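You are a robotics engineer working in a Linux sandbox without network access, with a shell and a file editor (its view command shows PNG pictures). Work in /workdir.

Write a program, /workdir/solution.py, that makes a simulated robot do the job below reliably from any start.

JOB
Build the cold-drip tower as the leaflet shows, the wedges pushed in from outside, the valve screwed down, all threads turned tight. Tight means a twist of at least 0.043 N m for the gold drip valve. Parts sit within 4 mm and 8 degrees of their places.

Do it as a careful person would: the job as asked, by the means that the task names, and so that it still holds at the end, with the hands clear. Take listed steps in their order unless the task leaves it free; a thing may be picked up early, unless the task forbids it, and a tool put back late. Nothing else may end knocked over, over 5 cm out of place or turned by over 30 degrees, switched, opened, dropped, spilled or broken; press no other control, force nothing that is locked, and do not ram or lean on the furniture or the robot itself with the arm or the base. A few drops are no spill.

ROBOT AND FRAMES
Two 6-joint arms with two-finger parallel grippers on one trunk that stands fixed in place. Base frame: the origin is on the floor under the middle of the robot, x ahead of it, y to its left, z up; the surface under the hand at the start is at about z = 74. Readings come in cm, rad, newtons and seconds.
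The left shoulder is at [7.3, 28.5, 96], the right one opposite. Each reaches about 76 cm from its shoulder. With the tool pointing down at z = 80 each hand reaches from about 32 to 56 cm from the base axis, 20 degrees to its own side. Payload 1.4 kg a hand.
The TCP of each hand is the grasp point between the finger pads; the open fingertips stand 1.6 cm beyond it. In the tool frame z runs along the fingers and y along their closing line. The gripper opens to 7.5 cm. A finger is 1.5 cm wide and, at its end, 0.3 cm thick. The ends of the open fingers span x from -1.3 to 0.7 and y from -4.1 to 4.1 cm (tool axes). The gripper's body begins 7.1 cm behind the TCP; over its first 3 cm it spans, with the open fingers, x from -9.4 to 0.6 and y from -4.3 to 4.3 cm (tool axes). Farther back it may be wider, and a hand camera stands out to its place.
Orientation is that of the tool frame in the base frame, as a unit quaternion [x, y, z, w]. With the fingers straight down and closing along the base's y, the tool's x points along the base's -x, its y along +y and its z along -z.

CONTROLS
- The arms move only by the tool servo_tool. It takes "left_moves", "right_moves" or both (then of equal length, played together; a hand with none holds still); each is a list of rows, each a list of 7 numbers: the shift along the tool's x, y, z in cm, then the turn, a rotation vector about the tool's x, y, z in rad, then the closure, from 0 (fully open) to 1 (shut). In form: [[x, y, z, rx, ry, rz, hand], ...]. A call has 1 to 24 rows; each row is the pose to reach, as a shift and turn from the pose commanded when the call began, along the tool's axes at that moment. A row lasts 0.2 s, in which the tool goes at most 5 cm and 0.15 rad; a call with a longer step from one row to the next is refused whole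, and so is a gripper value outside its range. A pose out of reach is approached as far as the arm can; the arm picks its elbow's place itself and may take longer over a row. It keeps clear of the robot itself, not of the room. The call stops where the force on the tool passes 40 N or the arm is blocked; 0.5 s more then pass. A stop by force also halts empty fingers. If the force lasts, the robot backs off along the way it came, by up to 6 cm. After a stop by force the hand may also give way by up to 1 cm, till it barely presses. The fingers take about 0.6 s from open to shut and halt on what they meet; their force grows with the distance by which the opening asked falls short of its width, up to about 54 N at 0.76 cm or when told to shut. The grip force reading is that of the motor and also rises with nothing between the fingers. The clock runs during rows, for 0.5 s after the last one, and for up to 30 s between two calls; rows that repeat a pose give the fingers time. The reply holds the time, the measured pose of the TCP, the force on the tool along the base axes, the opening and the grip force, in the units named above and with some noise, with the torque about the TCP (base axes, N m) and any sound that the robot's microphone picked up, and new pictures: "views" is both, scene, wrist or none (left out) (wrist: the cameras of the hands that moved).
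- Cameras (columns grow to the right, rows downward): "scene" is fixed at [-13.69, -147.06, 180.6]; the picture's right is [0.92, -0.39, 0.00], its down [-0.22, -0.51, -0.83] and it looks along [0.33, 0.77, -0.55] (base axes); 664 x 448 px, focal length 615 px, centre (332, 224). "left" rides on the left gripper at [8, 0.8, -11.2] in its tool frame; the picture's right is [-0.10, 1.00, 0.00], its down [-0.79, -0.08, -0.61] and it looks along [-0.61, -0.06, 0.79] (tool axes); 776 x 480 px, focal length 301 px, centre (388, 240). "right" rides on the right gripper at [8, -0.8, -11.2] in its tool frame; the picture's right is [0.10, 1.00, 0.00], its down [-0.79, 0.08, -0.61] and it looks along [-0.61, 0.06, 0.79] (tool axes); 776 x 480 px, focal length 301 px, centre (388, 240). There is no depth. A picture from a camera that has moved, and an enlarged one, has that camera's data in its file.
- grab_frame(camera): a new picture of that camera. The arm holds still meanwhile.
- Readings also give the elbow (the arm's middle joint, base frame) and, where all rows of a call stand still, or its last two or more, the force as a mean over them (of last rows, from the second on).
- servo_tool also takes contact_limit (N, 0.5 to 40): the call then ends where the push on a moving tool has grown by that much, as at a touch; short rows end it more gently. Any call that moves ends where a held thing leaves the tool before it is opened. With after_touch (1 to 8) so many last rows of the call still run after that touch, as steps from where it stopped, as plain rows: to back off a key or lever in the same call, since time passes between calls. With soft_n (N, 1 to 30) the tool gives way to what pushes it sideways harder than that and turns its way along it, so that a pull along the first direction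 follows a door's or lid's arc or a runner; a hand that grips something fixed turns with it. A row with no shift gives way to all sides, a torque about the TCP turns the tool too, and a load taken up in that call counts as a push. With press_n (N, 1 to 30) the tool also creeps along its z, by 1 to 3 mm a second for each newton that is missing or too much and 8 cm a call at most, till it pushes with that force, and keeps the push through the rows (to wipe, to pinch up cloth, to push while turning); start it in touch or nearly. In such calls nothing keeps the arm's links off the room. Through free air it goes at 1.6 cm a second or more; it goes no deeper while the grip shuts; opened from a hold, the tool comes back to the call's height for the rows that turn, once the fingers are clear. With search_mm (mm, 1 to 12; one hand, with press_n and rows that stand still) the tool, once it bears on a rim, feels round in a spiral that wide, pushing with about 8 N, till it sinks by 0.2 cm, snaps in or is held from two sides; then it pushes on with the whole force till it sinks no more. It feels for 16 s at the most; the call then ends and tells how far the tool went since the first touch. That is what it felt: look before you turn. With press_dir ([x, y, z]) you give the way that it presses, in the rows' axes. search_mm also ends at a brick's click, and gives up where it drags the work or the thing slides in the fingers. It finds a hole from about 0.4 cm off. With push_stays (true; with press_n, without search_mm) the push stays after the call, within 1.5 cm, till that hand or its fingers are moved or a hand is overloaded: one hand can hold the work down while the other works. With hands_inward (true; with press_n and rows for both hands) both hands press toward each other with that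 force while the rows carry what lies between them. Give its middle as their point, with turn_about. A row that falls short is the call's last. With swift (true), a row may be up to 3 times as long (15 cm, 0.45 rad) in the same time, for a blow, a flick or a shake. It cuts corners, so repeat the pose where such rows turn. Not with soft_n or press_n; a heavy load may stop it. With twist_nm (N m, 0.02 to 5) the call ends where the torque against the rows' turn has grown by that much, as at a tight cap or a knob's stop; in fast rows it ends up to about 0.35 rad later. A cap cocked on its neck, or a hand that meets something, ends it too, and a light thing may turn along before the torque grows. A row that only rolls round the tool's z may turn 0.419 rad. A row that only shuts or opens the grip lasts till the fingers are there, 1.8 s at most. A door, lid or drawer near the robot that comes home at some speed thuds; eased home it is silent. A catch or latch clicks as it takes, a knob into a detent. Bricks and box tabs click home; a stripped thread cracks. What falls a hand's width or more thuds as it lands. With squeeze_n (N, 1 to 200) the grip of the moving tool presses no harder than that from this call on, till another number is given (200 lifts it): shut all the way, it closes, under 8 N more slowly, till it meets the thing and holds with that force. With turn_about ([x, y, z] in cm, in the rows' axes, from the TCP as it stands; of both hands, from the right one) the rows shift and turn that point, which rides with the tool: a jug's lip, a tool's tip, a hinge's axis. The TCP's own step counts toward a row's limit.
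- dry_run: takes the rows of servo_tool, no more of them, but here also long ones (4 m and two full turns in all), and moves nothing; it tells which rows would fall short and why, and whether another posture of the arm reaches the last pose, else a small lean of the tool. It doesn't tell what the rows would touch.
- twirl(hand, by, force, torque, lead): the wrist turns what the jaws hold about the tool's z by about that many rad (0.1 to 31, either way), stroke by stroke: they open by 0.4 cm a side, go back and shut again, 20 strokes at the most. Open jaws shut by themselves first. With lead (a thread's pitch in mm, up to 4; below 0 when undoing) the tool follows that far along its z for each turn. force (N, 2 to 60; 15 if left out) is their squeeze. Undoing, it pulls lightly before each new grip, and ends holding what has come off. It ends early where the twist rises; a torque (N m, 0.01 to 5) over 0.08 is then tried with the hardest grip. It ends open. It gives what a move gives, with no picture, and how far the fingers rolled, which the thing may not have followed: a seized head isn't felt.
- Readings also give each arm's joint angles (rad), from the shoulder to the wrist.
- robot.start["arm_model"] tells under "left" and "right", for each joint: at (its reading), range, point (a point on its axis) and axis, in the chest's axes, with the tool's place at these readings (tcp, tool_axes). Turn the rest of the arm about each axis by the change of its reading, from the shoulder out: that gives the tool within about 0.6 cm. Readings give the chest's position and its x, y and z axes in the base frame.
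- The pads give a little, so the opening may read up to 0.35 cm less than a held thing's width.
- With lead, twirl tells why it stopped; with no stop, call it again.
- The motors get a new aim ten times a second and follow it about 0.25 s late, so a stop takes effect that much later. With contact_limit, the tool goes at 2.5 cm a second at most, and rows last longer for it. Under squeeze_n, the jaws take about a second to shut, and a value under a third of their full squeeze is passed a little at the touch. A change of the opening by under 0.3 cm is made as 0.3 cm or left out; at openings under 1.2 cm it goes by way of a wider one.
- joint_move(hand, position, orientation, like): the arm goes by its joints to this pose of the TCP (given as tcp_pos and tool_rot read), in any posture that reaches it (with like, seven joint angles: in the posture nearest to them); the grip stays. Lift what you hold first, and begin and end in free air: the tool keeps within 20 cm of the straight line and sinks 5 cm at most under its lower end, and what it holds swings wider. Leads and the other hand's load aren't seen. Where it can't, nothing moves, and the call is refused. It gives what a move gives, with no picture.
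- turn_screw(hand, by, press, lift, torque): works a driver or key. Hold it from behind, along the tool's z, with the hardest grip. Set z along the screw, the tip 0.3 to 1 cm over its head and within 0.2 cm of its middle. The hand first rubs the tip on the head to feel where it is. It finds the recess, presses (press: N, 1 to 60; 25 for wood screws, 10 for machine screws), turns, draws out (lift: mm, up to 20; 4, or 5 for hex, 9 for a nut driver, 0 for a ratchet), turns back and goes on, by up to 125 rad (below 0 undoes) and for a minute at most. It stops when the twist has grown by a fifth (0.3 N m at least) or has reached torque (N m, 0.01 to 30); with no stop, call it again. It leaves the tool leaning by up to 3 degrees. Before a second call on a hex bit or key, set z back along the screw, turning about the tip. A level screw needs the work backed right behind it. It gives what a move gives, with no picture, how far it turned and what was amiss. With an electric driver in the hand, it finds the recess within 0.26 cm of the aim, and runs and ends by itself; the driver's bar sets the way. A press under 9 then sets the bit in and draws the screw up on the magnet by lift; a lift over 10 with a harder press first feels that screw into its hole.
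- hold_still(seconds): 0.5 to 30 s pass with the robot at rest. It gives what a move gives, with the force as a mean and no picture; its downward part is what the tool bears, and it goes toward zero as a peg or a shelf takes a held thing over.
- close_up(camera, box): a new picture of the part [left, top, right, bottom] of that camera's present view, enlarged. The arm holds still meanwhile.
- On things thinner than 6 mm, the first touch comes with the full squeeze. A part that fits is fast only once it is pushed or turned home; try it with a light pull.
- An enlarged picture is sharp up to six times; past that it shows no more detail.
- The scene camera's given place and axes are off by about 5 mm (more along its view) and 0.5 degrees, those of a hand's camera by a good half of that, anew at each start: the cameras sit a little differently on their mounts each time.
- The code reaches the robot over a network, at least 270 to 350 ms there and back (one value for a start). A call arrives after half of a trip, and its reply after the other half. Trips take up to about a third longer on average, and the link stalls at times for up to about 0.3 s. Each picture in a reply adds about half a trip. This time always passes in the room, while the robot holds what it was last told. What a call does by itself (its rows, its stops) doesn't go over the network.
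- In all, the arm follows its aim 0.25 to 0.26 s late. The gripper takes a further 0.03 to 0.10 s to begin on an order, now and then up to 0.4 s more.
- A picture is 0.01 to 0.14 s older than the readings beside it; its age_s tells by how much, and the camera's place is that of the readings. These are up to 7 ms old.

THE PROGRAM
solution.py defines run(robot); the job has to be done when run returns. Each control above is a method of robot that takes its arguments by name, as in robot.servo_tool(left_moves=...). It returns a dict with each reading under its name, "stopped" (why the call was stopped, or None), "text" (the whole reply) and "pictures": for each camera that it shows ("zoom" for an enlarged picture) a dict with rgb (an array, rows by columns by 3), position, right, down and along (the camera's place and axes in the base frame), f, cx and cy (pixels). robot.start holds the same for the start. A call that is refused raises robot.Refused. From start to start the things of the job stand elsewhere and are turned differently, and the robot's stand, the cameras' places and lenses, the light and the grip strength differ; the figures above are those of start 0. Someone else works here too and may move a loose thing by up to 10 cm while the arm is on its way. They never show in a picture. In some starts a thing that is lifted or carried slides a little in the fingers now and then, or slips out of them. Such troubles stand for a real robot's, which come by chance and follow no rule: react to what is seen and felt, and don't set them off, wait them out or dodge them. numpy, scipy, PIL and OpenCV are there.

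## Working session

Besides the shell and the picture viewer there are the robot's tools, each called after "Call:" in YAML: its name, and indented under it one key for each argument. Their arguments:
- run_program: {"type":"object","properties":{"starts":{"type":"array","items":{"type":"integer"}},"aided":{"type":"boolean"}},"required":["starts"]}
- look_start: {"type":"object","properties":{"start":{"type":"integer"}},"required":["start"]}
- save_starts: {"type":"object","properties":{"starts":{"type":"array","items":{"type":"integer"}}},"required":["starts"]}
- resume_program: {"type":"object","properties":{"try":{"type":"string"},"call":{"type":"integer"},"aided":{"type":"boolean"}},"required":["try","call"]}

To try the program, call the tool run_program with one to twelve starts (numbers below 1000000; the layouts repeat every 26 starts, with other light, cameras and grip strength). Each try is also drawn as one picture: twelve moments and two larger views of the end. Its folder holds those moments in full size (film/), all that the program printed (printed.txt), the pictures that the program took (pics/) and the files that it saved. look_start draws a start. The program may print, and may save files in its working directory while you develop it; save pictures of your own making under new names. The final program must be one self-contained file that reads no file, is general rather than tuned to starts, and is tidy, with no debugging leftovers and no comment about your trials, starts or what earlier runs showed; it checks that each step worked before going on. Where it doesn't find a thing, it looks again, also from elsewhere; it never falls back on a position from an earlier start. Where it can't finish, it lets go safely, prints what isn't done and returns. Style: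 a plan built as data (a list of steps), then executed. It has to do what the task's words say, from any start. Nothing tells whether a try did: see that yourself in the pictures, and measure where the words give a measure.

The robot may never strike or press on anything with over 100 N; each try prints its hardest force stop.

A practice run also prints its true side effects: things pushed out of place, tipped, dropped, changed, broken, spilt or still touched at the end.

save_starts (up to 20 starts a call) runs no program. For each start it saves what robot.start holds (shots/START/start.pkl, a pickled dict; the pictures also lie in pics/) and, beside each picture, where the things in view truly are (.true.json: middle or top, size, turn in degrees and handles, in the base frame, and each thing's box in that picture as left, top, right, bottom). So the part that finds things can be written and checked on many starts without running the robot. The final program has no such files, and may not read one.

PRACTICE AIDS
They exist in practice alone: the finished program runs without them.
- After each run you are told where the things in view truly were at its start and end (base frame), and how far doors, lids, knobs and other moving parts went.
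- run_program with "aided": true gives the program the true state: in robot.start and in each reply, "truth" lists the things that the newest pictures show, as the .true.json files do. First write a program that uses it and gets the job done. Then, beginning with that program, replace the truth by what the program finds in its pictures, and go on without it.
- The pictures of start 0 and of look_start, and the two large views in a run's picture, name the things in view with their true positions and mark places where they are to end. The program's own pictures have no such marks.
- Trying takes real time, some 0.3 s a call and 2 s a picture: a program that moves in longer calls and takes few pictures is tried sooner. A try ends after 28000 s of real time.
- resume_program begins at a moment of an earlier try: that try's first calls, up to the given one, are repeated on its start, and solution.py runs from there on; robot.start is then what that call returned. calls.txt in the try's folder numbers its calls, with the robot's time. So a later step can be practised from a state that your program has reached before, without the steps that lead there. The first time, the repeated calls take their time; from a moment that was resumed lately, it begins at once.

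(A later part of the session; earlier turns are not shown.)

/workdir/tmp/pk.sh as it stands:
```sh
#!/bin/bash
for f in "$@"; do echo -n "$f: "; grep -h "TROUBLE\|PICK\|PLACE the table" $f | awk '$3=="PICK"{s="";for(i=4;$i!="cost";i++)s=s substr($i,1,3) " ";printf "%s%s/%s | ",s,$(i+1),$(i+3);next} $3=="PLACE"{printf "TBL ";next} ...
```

Call:
run_program:
  starts: [2,3,4,5,6,7]

```text
start 2: the program ran to its end; ended at 1888 s after 1119 calls; force stops 0; side effects: none; picture: runs/031_start2/film.png
truly, at the start (base frame, cm): walnut tower base middle [44.8, -5.4, 75.0], turned 23.0 degrees; walnut upright middle [58.3, 18.5, 86.3], turned -91.0 degrees; bamboo wedge middle [52.1, -32.8, 74.9], turned 133.0 degrees; walnut upright middle [58.2, 9.5, 86.3], turned -91.0 degrees; bamboo wedge middle [49.9, -17.9, 74.9], turned 27.0 degrees; short walnut shelf middle [27.8, -4.4, 74.6], turned 88.0 degrees; long walnut shelf middle [36.3, 27.9, 75.3], turned -111.0 degrees; gold drip dish middle [30.0, -26.1, 74.7], turned -76.0 degrees; small glass carafe middle [51.4, -54.5, 77.1], turned -5.0 degrees; white carafe collar middle [29.7, -42.9, 74.9], turned 146.0 degrees; short brewing glass middle [39.2, -23.5, 76.6], turned -161.0 degrees; steel tea basket middle [38.4, -39.0, 76.3], turned -90.0 degrees; white drip spreader middle [49.3, -40.7, 75.0], turned 99.0 degrees; tall blue water glass middle [59.7, -23.8, 77.7], turned 91.0 degrees; round walnut lid middle [60.2, -50.4, 74.8], turned 98.0 degrees; gold drip valve middle [62.6, -42.6, 75.3], turned -171.0 degrees
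truly, at the end (base frame, cm): walnut tower base middle [44.8, -5.3, 75.0], turned 23.0 degrees; walnut upright middle [38.2, -8.0, 86.3], turned -157.0 degrees; bamboo wedge middle [37.7, -8.2, 97.1], turned -159.0 degrees; walnut upright middle [51.4, -2.5, 86.3], turned -158.0 degrees; bamboo wedge middle [51.9, -2.3, 97.1], turned 23.0 degrees; short walnut shelf middle [44.8, -5.3, 86.2], turned 22.0 degrees; long walnut shelf middle [44.8, -5.3, 95.6], turned -158.0 degrees; gold drip dish middle [44.8, -5.2, 76.2], turned 98.0 degrees; small glass carafe middle [44.7, -5.1, 79.0], turned -119.0 degrees; white carafe collar middle [44.8, -5.1, 82.1], turned 167.0 degrees; short brewing glass middle [44.8, -5.2, 86.9], turned -153.0 degrees; steel tea basket middle [44.8, -5.1, 88.1], turned 8.0 degrees; white drip spreader middle [44.9, -5.1, 90.8], turned -165.0 degrees; tall blue water glass middle [44.7, -5.2, 97.4], turned 11.0 degrees; round walnut lid middle [44.8, -5.2, 101.3], turned 32.0 degrees; gold drip valve middle [44.7, -5.2, 99.6], turned 126.0 degrees

start 3: the program ran to its end; ended at 987 s after 746 calls; force stops 0; side effects: none; picture: runs/031_start3/film.png
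truly, at the start (base frame, cm): walnut tower base middle [41.9, -13.9, 75.0], turned 87.0 degrees; walnut upright middle [55.2, 17.3, 86.3], turned -90.0 degrees; bamboo wedge middle [27.0, -11.3, 74.9], turned -16.0 degrees; walnut upright middle [55.3, 8.3, 86.3], turned -90.0 degrees; bamboo wedge middle [53.8, -17.5, 74.9], turned 14.0 degrees; short walnut shelf middle [24.7, 7.0, 75.8], turned -120.0 degrees; long walnut shelf middle [36.7, 16.1, 75.7], turned -82.0 degrees; gold drip dish middle [29.7, -39.2, 74.7], turned -103.0 degrees; small glass carafe middle [24.0, -59.0, 77.1], turned 49.0 degrees; white carafe collar middle [46.7, -62.6, 74.9], turned 111.0 degrees; short brewing glass middle [35.8, -48.7, 76.6], turned 93.0 degrees; steel tea basket middle [24.5, -24.6, 76.3], turned 177.0 degrees; white drip spreader middle [59.1, -44.5, 75.0], turned -30.0 degrees; tall blue water glass middle [60.3, -57.7, 77.7], turned -112.0 degrees; round walnut lid middle [47.5, -37.1, 74.8], turned -54.0 degrees; gold drip valve middle [55.4, -30.4, 74.8], turned -136.0 degrees
truly, at the end (base frame, cm): walnut tower base middle [32.9, -8.0, 75.0], turned -161.0 degrees; walnut upright middle [46.1, 11.9, 85.9], turned -119.0 degrees; bamboo wedge middle [40.0, -36.5, 74.9], turned -60.0 degrees; walnut upright middle [55.3, 8.3, 86.3], turned -90.0 degrees; bamboo wedge middle [53.8, -17.5, 74.9], turned 14.0 degrees; short walnut shelf middle [24.7, 7.0, 75.8], turned -120.0 degrees; long walnut shelf middle [36.7, 16.1, 75.7], turned -82.0 degrees; gold drip dish middle [29.7, -39.2, 74.7], turned -103.0 degrees; small glass carafe middle [24.0, -59.0, 77.1], turned 49.0 degrees; white carafe collar middle [46.7, -62.6, 74.9], turned 111.0 degrees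; short brewing glass middle [35.8, -48.7, 76.6], turned 93.0 degrees; white drip spreader middle [59.1, -44.5, 75.0], turned -30.0 degrees; tall blue water glass middle [60.3, -57.7, 77.7], turned -112.0 degrees; round walnut lid middle [47.5, -37.1, 74.8], turned -54.0 degrees; gold drip valve middle [55.4, -30.4, 74.8], turned -136.0 degrees; beech valve rest middle [48.6, -54.0, 78.1], turned -90.0 degrees
first upright: the upright does not go into its place
first upright: the upright does not go into its place
first upright: the upright does not go into its place
first upright: the upright does not go into its place
first upright: the upright does not go into its place
Not done: first upright, second upright, dish, carafe, collar, short shelf, brewing glass, basket, spreader, long shelf, first wedge, press the first wedge home, second wedge, press the second wedge home, blue glass, lid, valve, screw the valve down, see to the first wedge, see to the second wedge

start 4: the program ran to its end; ended at 2114 s after 1194 calls; force stops 0; side effects: none; picture: runs/031_start4/film.png
truly, at the start (base frame, cm): walnut tower base middle [53.6, -1.3, 75.0], turned 90.0 degrees; walnut upright middle [56.8, 31.2, 86.3], turned -60.0 degrees; bamboo wedge middle [36.3, 18.1, 74.9], turned 166.0 degrees; walnut upright middle [61.2, 23.3, 86.3], turned -60.0 degrees; bamboo wedge middle [39.1, -12.2, 74.9], turned -45.0 degrees; short walnut shelf middle [32.3, 35.7, 75.7], turned 87.0 degrees; long walnut shelf middle [45.2, 33.0, 75.5], turned -101.0 degrees; gold drip dish middle [41.8, 6.0, 74.7], turned -103.0 degrees; small glass carafe middle [28.6, -28.4, 77.1], turned 96.0 degrees; white carafe collar middle [59.0, -46.9, 74.9], turned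 -91.0 degrees; short brewing glass middle [36.8, -30.7, 76.6], turned -122.0 degrees; steel tea basket middle [57.6, -16.4, 76.3], turned -175.0 degrees; white drip spreader middle [29.3, -12.9, 75.0], turned 11.0 degrees; tall blue water glass middle [48.9, -21.3, 77.7], turned 24.0 degrees; round walnut lid middle [30.0, 0.7, 74.8], turned -25.0 degrees; gold drip valve middle [42.4, -48.7, 74.8], turned 116.0 degrees
truly, at the end (base frame, cm): walnut tower base middle [30.6, 2.8, 75.0], turned 90.0 degrees; walnut upright middle [30.5, -4.4, 86.3], turned -91.0 degrees; bamboo wedge middle [30.7, 10.6, 97.1], turned 88.0 degrees; walnut upright middle [30.7, 10.0, 86.3], turned -90.0 degrees; bamboo wedge middle [30.5, -4.8, 97.1], turned -90.0 degrees; short walnut shelf middle [30.6, 2.8, 86.2], turned -91.0 degrees; long walnut shelf middle [30.6, 2.8, 95.6], turned 89.0 degrees; gold drip dish middle [30.5, 2.7, 76.2], turned -42.0 degrees; small glass carafe middle [30.4, 2.6, 79.0], turned -9.0 degrees; short brewing glass middle [30.5, 2.7, 86.9], turned -92.0 degrees; steel tea basket middle [30.6, 2.8, 88.1], turned -98.0 degrees; white drip spreader middle [30.6, 2.8, 90.8], turned -63.0 degrees; tall blue water glass middle [30.6, 2.9, 97.4], turned -56.0 degrees; round walnut lid middle [30.6, 2.9, 101.3], turned -151.0 degrees; gold drip valve middle [30.6, 2.9, 99.6], turned 46.0 degrees; beech shelf rest middle [37.9, 29.1, 74.6], turned -97.0 degrees
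dish: the dish is not where it was
press the second wedge home: the wedge does not sit in its place

start 5: the program ran to its end; ended at 2182 s after 1239 calls; force stops 0; side effects: none; picture: runs/031_start5/film.png
truly, at the start (base frame, cm): walnut tower base middle [47.6, -22.0, 75.0], turned -90.0 degrees; walnut upright middle [64.2, 14.0, 86.3], turned -114.0 degrees; bamboo wedge middle [58.0, -21.1, 74.9], turned -76.0 degrees; walnut upright middle [60.5, 5.7, 86.3], turned -114.0 degrees; bamboo wedge middle [38.4, -7.6, 74.9], turned -75.0 degrees; short walnut shelf middle [33.5, 7.5, 75.8], turned -93.0 degrees; long walnut shelf middle [43.4, 28.3, 74.6], turned 22.0 degrees; gold drip dish middle [38.9, -40.1, 74.7], turned 146.0 degrees; small glass carafe middle [34.4, -54.8, 77.1], turned 46.0 degrees; white carafe collar middle [42.4, -52.7, 74.9], turned -163.0 degrees; short brewing glass middle [26.2, -34.6, 76.6], turned 105.0 degrees; steel tea basket middle [32.4, -20.4, 76.3], turned -152.0 degrees; white drip spreader middle [61.4, -30.9, 75.0], turned -115.0 degrees; tall blue water glass middle [47.5, -72.5, 77.7], turned 76.0 degrees; round walnut lid middle [52.6, -39.8, 74.8], turned 21.0 degrees; gold drip valve middle [65.5, -54.7, 74.8], turned -16.0 degrees
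truly, at the end (base frame, cm): walnut tower base middle [32.5, -8.9, 75.0], turned 0.0 degrees; walnut upright middle [39.7, -8.9, 86.3], turned 179.0 degrees; bamboo wedge middle [40.1, -8.9, 97.1], turned 0.0 degrees; walnut upright middle [25.3, -8.8, 86.3], turned 180.0 degrees; bamboo wedge middle [24.9, -8.8, 97.1], turned 180.0 degrees; short walnut shelf middle [32.5, -8.9, 86.2], turned 179.0 degrees; long walnut shelf middle [32.5, -8.9, 95.6], turned -1.0 degrees; short brewing glass middle [32.4, -8.8, 86.9], turned -166.0 degrees; steel tea basket middle [32.4, -8.8, 88.1], turned -140.0 degrees; white drip spreader middle [32.4, -8.8, 90.8], turned -88.0 degrees; tall blue water glass middle [32.4, -8.8, 97.4], turned -67.0 degrees; round walnut lid middle [32.4, -8.9, 101.3], turned -163.0 degrees; gold drip valve middle [32.4, -8.8, 99.6], turned 43.0 degrees; beech pourer rest middle [43.6, 71.5, 75.1], turned -90.0 degrees; beech valve rest middle [53.6, -59.0, 78.1], turned -90.0 degrees
long shelf: the left arm was stopped: stopped in row 10 (left hand): the held thing left the tool; the commanded pose is now the measured one

start 6: the program ran to its end; ended at 2230 s after 1305 calls; force stops 0; side effects: none; picture: runs/031_start6/film.png
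truly, at the start (base frame, cm): walnut tower base middle [65.4, 11.7, 75.0], turned -88.0 degrees; walnut upright middle [58.2, 40.6, 86.3], turned -93.0 degrees; bamboo wedge middle [43.6, -13.1, 74.9], turned -64.0 degrees; walnut upright middle [57.8, 31.6, 86.3], turned -93.0 degrees; bamboo wedge middle [55.9, 17.4, 74.9], turned -88.0 degrees; short walnut shelf middle [35.9, 43.3, 75.2], turned 80.0 degrees; long walnut shelf middle [38.1, 12.5, 74.6], turned 64.0 degrees; gold drip dish middle [35.7, -3.4, 74.7], turned 171.0 degrees; small glass carafe middle [38.4, -22.3, 77.1], turned -42.0 degrees; white carafe collar middle [48.4, -23.6, 74.9], turned 173.0 degrees; short brewing glass middle [52.1, 0.3, 76.6], turned -86.0 degrees; steel tea basket middle [50.9, -32.7, 76.3], turned -78.0 degrees; white drip spreader middle [52.0, -14.7, 75.0], turned 130.0 degrees; tall blue water glass middle [68.2, -29.4, 77.7], turned 103.0 degrees; round walnut lid middle [69.2, -20.1, 74.8], turned -60.0 degrees; gold drip valve middle [49.9, -44.4, 74.8], turned -145.0 degrees
truly, at the end (base frame, cm): walnut tower base middle [31.1, -9.4, 75.0], turned -100.0 degrees; walnut upright middle [32.4, -2.3, 86.3], turned -101.0 degrees; bamboo wedge middle [29.8, -16.9, 97.1], turned -100.0 degrees; walnut upright middle [29.8, -16.5, 86.3], turned -100.0 degrees; bamboo wedge middle [32.4, -1.9, 97.1], turned 79.0 degrees; short walnut shelf middle [31.1, -9.4, 86.2], turned -100.0 degrees; long walnut shelf middle [31.1, -9.4, 95.6], turned 80.0 degrees; short brewing glass middle [31.2, -9.3, 86.9], turned 113.0 degrees; steel tea basket middle [31.2, -9.4, 88.1], turned 0.0 degrees; white drip spreader middle [31.3, -9.3, 90.8], turned 178.0 degrees;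 tall blue water glass middle [31.0, -9.4, 97.4], turned 18.0 degrees; round walnut lid middle [31.0, -9.4, 101.3], turned -159.0 degrees; gold drip valve middle [31.0, -9.4, 99.6], turned 19.0 degrees; beech shelf rest middle [43.1, 30.0, 74.6], turned -90.0 degrees
basket: the basket does not sit in its place

start 7: the program ran to its end; ended at 2330 s after 1592 calls; force stops 0; side effects: none; picture: runs/031_start7/film.png
truly, at the start (base frame, cm): walnut tower base middle [47.2, -14.8, 75.0], turned -93.0 degrees; walnut upright middle [62.3, 27.0, 86.3], turned -62.0 degrees; bamboo wedge middle [32.6, -14.8, 74.9], turned 115.0 degrees; walnut upright middle [66.5, 19.0, 86.3], turned -62.0 degrees; bamboo wedge middle [57.5, -15.5, 74.9], turned -165.0 degrees; short walnut shelf middle [33.3, 4.2, 75.5], turned 99.0 degrees; long walnut shelf middle [33.1, 30.7, 74.6], turned 101.0 degrees; gold drip dish middle [55.5, 1.5, 74.7], turned 173.0 degrees; small glass carafe middle [28.8, -44.0, 77.1], turned -19.0 degrees; white carafe collar middle [29.3, -31.8, 74.9], turned 30.0 degrees; short brewing glass middle [50.6, -38.5, 76.6], turned 159.0 degrees; steel tea basket middle [60.4, -32.3, 76.3], turned 47.0 degrees; white drip spreader middle [39.4, -57.7, 75.0], turned -109.0 degrees; tall blue water glass middle [29.1, -22.8, 77.7], turned 50.0 degrees; round walnut lid middle [38.9, -38.5, 74.8], turned -51.0 degrees; gold drip valve middle [28.1, -52.5, 74.8], turned -163.0 degrees
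truly, at the end (base frame, cm): walnut tower base middle [33.7, -13.9, 75.0], turned -21.0 degrees; walnut upright middle [40.4, -16.5, 86.3], turned 159.0 degrees; bamboo wedge middle [41.0, -16.7, 97.1], turned -22.0 degrees; walnut upright middle [27.0, -11.3, 86.3], turned 159.0 degrees; short walnut shelf middle [33.7, -13.9, 86.2], turned -21.0 degrees; long walnut shelf middle [33.7, -13.9, 95.6], turned 159.0 degrees; gold drip dish middle [33.7, -13.8, 76.2], turned 93.0 degrees; small glass carafe middle [33.7, -13.9, 79.0], turned 5.0 degrees; steel tea basket middle [33.7, -14.0, 88.1], turned 24.0 degrees; white drip spreader middle [33.7, -14.0, 90.8], turned 16.0 degrees; tall blue water glass middle [29.1, -22.8, 77.7], turned 50.0 degrees; round walnut lid middle [38.9, -38.5, 74.8], turned -51.0 degrees; gold drip valve middle [28.1, -52.5, 74.8], turned -163.0 degrees; beech valve rest middle [53.6, -49.0, 78.1], turned -90.0 degrees
carafe: the carafe is not where it was
second wedge: the wedge does not go into its place
second wedge: the wedge does not sit in its place
second wedge: the wedge is not where it was
second wedge: the wedge is not to be seen
second wedge: the wedge is not to be seen
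Not done: second wedge, press the second wedge home, blue glass, lid, valve, screw the valve down, see to the first wedge, see to the second wedge
```

```bash
cd /workdir; cp solution.py tmp/sol_031.py; tmp/pk.sh runs/031_start?/log.txt; grep -n "STEP first upright" -A42 runs/031_start3/log.txt | cut -d- -f2- | cut -c1-165
```

```text
runs/031_start2/log.txt: upr lef 0.57/40 | upr lef 0.66/40 | dis rig 2.04/15 | car rig 1.45/15 | col rig 1.15/15 | sho she rig 5.0/50 | bre gla rig 1.63/20 | bas rig 0.59/30 | spr rig 1.8/30 | lon she rig 0.71/45 | wed rig 1.22/30 | wed rig 1.77/45 | blu gla rig 0.25/30 | lid rig 0.74/38 | val rig 2.33/84 | 
runs/031_start3/log.txt: wed rig 1.47/0 | TBL bas rig 0.46/30 | TBL upr lef 0.57/40 | **335  TROUBLE the upright does not go into its place** **423  TROUBLE the upright does not go into its place** **532  TROUBLE the upright does not go into its place** **626  TROUBLE the upright does not go into its place** **726  TROUBLE the upright does not go into its place** TBL 
runs/031_start4/log.txt: lid rig 0.36/30 | TBL bas rig 4.89/10 | TBL upr lef 0.57/40 | upr lef 0.68/40 | dis lef 1.96/15 | **257  TROUBLE the dish is not where it was** dis rig 2.02/15 | car rig 1.35/15 | col rig 2.4/20 | sho she lef 3.84/4 | bre gla rig 1.96/20 | bas rig 0.66/20 | spr rig 1.84/38 | lon she lef 0.53/30 | wed rig 2.56/10 | wed lef 1.48/20 | **881  TROUBLE the wedge does not sit in its place** blu gla rig 0.22/30 | lid rig 0.7/30 | val rig 1.91/84 | 
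runs/031_start5/log.txt: wed lef 1.1/20 | TBL bas rig 0.46/30 | TBL upr lef 0.72/55 | upr lef 0.72/55 | dis rig 1.95/15 | car rig 1.22/15 | col rig 1.24/15 | sho she rig 3.88/4 | bre gla rig 2.01/20 | bas rig 0.71/20 | spr rig 1.81/30 | lon she lef 1.02/38 | **673  TROUBLE the left arm was stopped: stopped in row 10 (left hand): the h** lon she lef 2.87/38 | wed lef 1.08/20 | TBL wed rig 2.59/10 | wed rig 4.54/45 | blu gla rig 0.31/38 | lid rig 0.67/30 | val rig 1.22/45 | 
runs/031_start6/log.txt: dis rig 0.57/30 | TBL bas lef 0.54/38 | TBL bas rig 0.51/10 | TBL upr lef 1.14/40 | upr lef 0.57/40 | dis rig 1.96/15 | car rig 1.28/15 | col rig 1.17/15 | sho she lef 4.95/50 | bre gla rig 1.85/15 | bas rig 0.59/30 | **615  TROUBLE the basket does not sit in its place** bas lef 0.77/20 | spr rig 1.8/30 | lon she lef 0.96/30 | wed rig 1.43/30 | wed lef 1.12/30 | TBL wed rig 1.13/20 | blu gla rig 0.34/38 | lid rig 0.82/45 | val rig 0.64/108 | TBL val lef 0.64/72 | 
runs/031_start7/log.txt: wed rig 1.15/20 | TBL bas rig 0.48/20 | TBL upr lef 0.88/70 | upr lef 0.87/70 | dis lef 3.91/45 | car rig 1.26/15 | **340  TROUBLE the carafe is not where it was** car rig 1.14/15 | col rig 1.09/15 | sho she rig 3.14/4 | bre gla rig 1.98/20 | bas rig 0.6/30 | spr rig 1.81/30 | lon she lef 1.15/38 | wed rig 1.16/20 | wed rig 4.97/20 | **884  TROUBLE the wedge cannot go into its place as it is held** TBL **939  TROUBLE the wedge does not go into its place** **1070  TROUBLE the wedge does not sit in its place** wed rig 2.19/20 | **1082  TROUBLE the wedge is not where it was** **1338  TROUBLE the wedge is not to be seen** **1587  TROUBLE the wedge is not to be seen** 
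32: 193  278.8 STEP first upright
 193  278.8 PICK upright left cost 0.57 tilt 40 [54.76 17.8  86.31]
 199  289.2   steer l tool z22.71 [ 0.7 -2.  -1.4] [-7  4  2] x0.4 F [-4.2, 1.1, -0.5] w 2.73  l:upr92 l:rac97 l:wed- l:upr90 l:upr94
 201  292.7   steer l tool z20.29 [2.  0.3 1.3] [ 6 -4  1] x0.8 F [-9.3, 1.3, -1.8] w 2.73  l:upr93
 203  295.9   steer l tool z18.71 [0.9 0.7 0.4] [ -2  -5 -31] x1.0 F [-9.2, 1.5, -1.0] w 2.73  l:upr93
 205  299.0   steer l tool z18.79 [ 0.3  1.1 -0.6] [-10   3 -19] x0.7 F [-6.5, 1.3, -0.9] w 2.73  l:upr97
 209  307.0   held [-0.38 -1.15  1.23 27.95 -3.17 28.01] w 1.15
 209  307.0 PLACE first upright
 221  333.9   cams [[21.0, 4.0, 100.0], [13.0, -50.0, 95.0]]
 224  338.6   steer l upright z3.71 [ 0.4 -2.2  0.1] [-7 -3  3] x0.7 F [1.3, -1.8, 1.5] w 1.15 ac91 l:bas97 l:upr100 r:bas88 r:upr87 l:bas97 l:upr100 r:bas88 r:upr87
 227  342.2   steer l upright z2.42 [-0.  -1.2  0. ] [-3 -1 -3] x1.7 F [1.6, -1.6, 2.9] w 1.15  l:bas98 l:upr100 r:bas89 r:upr78
 230  345.7   steer l upright z2.43 [ 0.  -1.2  0. ] [-3 -1 -4] x1.7 F [1.0, 0.5, 1.4] w 1.15  l:bas98 l:upr100 r:bas90 r:upr78
 233  349.3   steer l upright z2.42 [-0. -1.  0.] [-3  0 -4] x1.4 F [-0.1, 0.4, 0.6] w 1.15  l:bas98 l:upr100 r:bas90 r:upr81
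 236  352.7   steer l upright z2.43 [-0.  -1.2 -0. ] [-3  0 -4] x1.7 F [0.3, 1.2, 1.0] w 1.15  l:bas97 l:upr100 r:bas90 r:upr76
 239  356.2   steer l upright z2.57 [-2.1  3.2 -1.5] [ 7  6 -4] x3.8 F [1.1, -0.5, 0.8] w 1.15  l:bas98 l:upr100 r:bas90 r:upr80
 242  359.6   steer l upright z2.52 [-2.   2.3 -1.1] [ 5  5 -4] x2.8 F [1.5, -1.2, 2.1] w 1.15  l:bas98 l:upr100 r:bas89 r:upr82
 245  363.2   steer l upright z2.47 [-1.2  1.2 -0.6] [ 1  4 -4] x1.6 F [0.7, -0.5, 1.1] w 1.15  l:bas97 l:upr100 r:bas88 r:upr80
 248  366.7   steer l upright z2.41 [-0.3 -0.3 -0. ] [-2  2 -5] x0.5 F [0.3, 0.1, 0.1] w 1.15  l:bas97 l:upr100 r:bas89 r:upr78
 254  373.9   DROP upright False gate 1.6 out 1.68 [ 0.  -0.8] r:upr80 l:bas98 l:upr100 r:bas90 r:upr80
 257  377.4   steer l upright z2.32 [ 1.  -0.3  0.8] [ -4  -5 -11] x1.1 F [0.0, 1.4, -5.4] w 1.15  l:bas98 l:upr99 r:bas88 r:upr77
 260  380.9   steer l upright z2.32 [ 0.  -0.5  0.7] [-6 -1 -6] x0.4 F [0.1, 2.1, -4.8] w 1.15  l:bas98 l:upr100 r:bas88 r:upr79
 266  388.1   DROP upright False gate 1.6 out 1.67 [-0.2  0.1] r:upr77 l:bas98 l:upr100 r:bas90 r:upr76
 269  391.6   steer l upright z2.19 [-0.  -0.7  1.8] [-11   2  -1] x0.9 F [0.0, -1.4, -3.6] w 1.15  l:bas98 l:upr100 r:bas88 r:upr79
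 275  398.6   DROP upright False gate 1.6 out 1.69 [-0.6  0.9] r:upr81 l:bas98 l:upr100 r:bas89 r:upr79
 278  402.1   steer l upright z2.09 [ 0.5 -1.7  2.7] [-13  -7 -10] x1.3 F [1.2, -1.0, -4.8] w 1.15  l:bas98 l:upr99 r:bas89 r:upr81
 281  405.5   steer l upright z2.26 [ 0.1 -0.8  0.9] [-10  -4 -11] x0.6 F [1.7, -2.9, -3.4] w 1.15  l:bas98 l:upr100 r:bas90 r:upr80
 287  412.6   DROP upright False gate 1.6 out 1.64 [-0.2 -0.3] r:upr78 l:bas98 l:upr100 r:bas90 r:upr79
 290  416.1   steer l upright z2.40 [-2.   3.4 -0.6] [ 0  6 -5] x4.5 F [1.6, -2.4, -3.2] w 1.15  l:bas97 l:upr100 r:bas89 r:upr83
 293  419.6   steer l upright z2.04 [ 0.6 -1.4  2.9] [-9  3 -4] x1.5 F [4.4, -6.4, 0.6] w 1.15  l:bas97 l:upr100 r:bas89 r:upr79
 296  423.1   steer l upright z2.17 [ 0.3 -0.9  1.7] [-7  4 -4] x0.8 F [3.0, -5.0, -1.7] w 1.15  l:bas97 l:upr100 r:bas90 r:upr79
 302  430.0   DROP upright False gate 1.6 out 1.67 [-0.2  0.2] r:upr78 l:bas97 l:upr100 r:bas90 r:upr77
 305  433.4   steer l upright z2.28 [-0.8  1.   0.4] [-5  6 -6] x1.6 F [4.4, -6.9, 0.9] w 1.15  l:bas97 l:upr100 r:bas89 r:upr80
 308  436.9   steer l upright z2.16 [ 0.4 -1.2  1.6] [-8  4 -6] x0.9 F [4.9, -6.5, 1.2] w 1.15  l:bas98 l:upr100 r:bas90 r:upr79
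 314  443.8   DROP upright False gate 1.6 out 1.67 [ 0.1 -0.7] r:upr77 l:bas98 l:upr100 r:bas90 r:upr78
 317  447.3   steer l upright z2.47 [-1.1  1.5 -1.7] [  0   4 -11] x1.1 F [-3.4, 5.8, -3.1] w 1.15  l:bas98 l:upr100 r:bas88 r:upr80
 320  450.8   steer l upright z2.02 [ 1.4 -3.3  2.8] [-12  -1 -11] x3.1 F [-0.3, 0.3, 1.8] w 1.15  l:bas98 l:upr100 r:bas90 r:upr77
 323  454.2   steer l upright z2.49 [-0.1  2.3 -2. ] [  2   1 -17] x2.1 F [-2.5, 3.5, -2.7] w 1.15  l:bas98 l:upr100 r:bas88 r:upr78
 326  457.8   steer l upright z2.41 [-0.5  1.2 -1.2] [ -2   3 -13] x1.1 F [1.7, -1.0, 3.1] w 1.15  l:bas98 l:upr100 r:bas89 r:upr80
 329  461.3   steer l upright z2.27 [ 0.3 -0.2  0.2] [ -6   1 -13] x0.5 F [1.9, -2.6, 3.3] w 1.15  l:bas97 l:upr100 r:bas89 r:upr79
 335  468.6   DROP upright False gate 1.6 out 1.49 [0.7 1.1] r:upr75 l:bas98 l:upr100 r:bas90 r:upr86
 335  468.6 TROUBLE the upright does not go into its place
 338  477.9 PLACE first upright
 345  482.5   cams [[22.0, 3.0, 100.0], [13.0, -50.0, 95.0]]
```

```bash
cd /workdir && wc -l src/*.py && ls runs | tail -20 && df -h /workdir | tail -1
```

```text
   111 src/10_geometry.py
    54 src/15_kinematics.py
   211 src/20_shapes.py
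   203 src/30_vision.py
   124 src/35_finding.py
   107 src/40_belief.py
   283 src/45_arm.py
   118 src/50_planning.py
   166 src/52_grasps.py
   236 src/55_world.py
    92 src/60_hands.py
   347 src/65_handling.py
    87 src/70_site.py
   122 src/75_jobs.py
    77 src/80_fasteners.py
    62 src/90_plan.py
  2400 total
016_start14
016_start19
016_start2
016_start3
016_start6
016_start8
016_start9
025_start0
025_start1
027_start0
028_start0
029_start1
029_start2
030_start1
031_start2
031_start3
031_start4
031_start5
031_start6
031_start7
/dev/vda        252G  6.9G   75G   9% /
```

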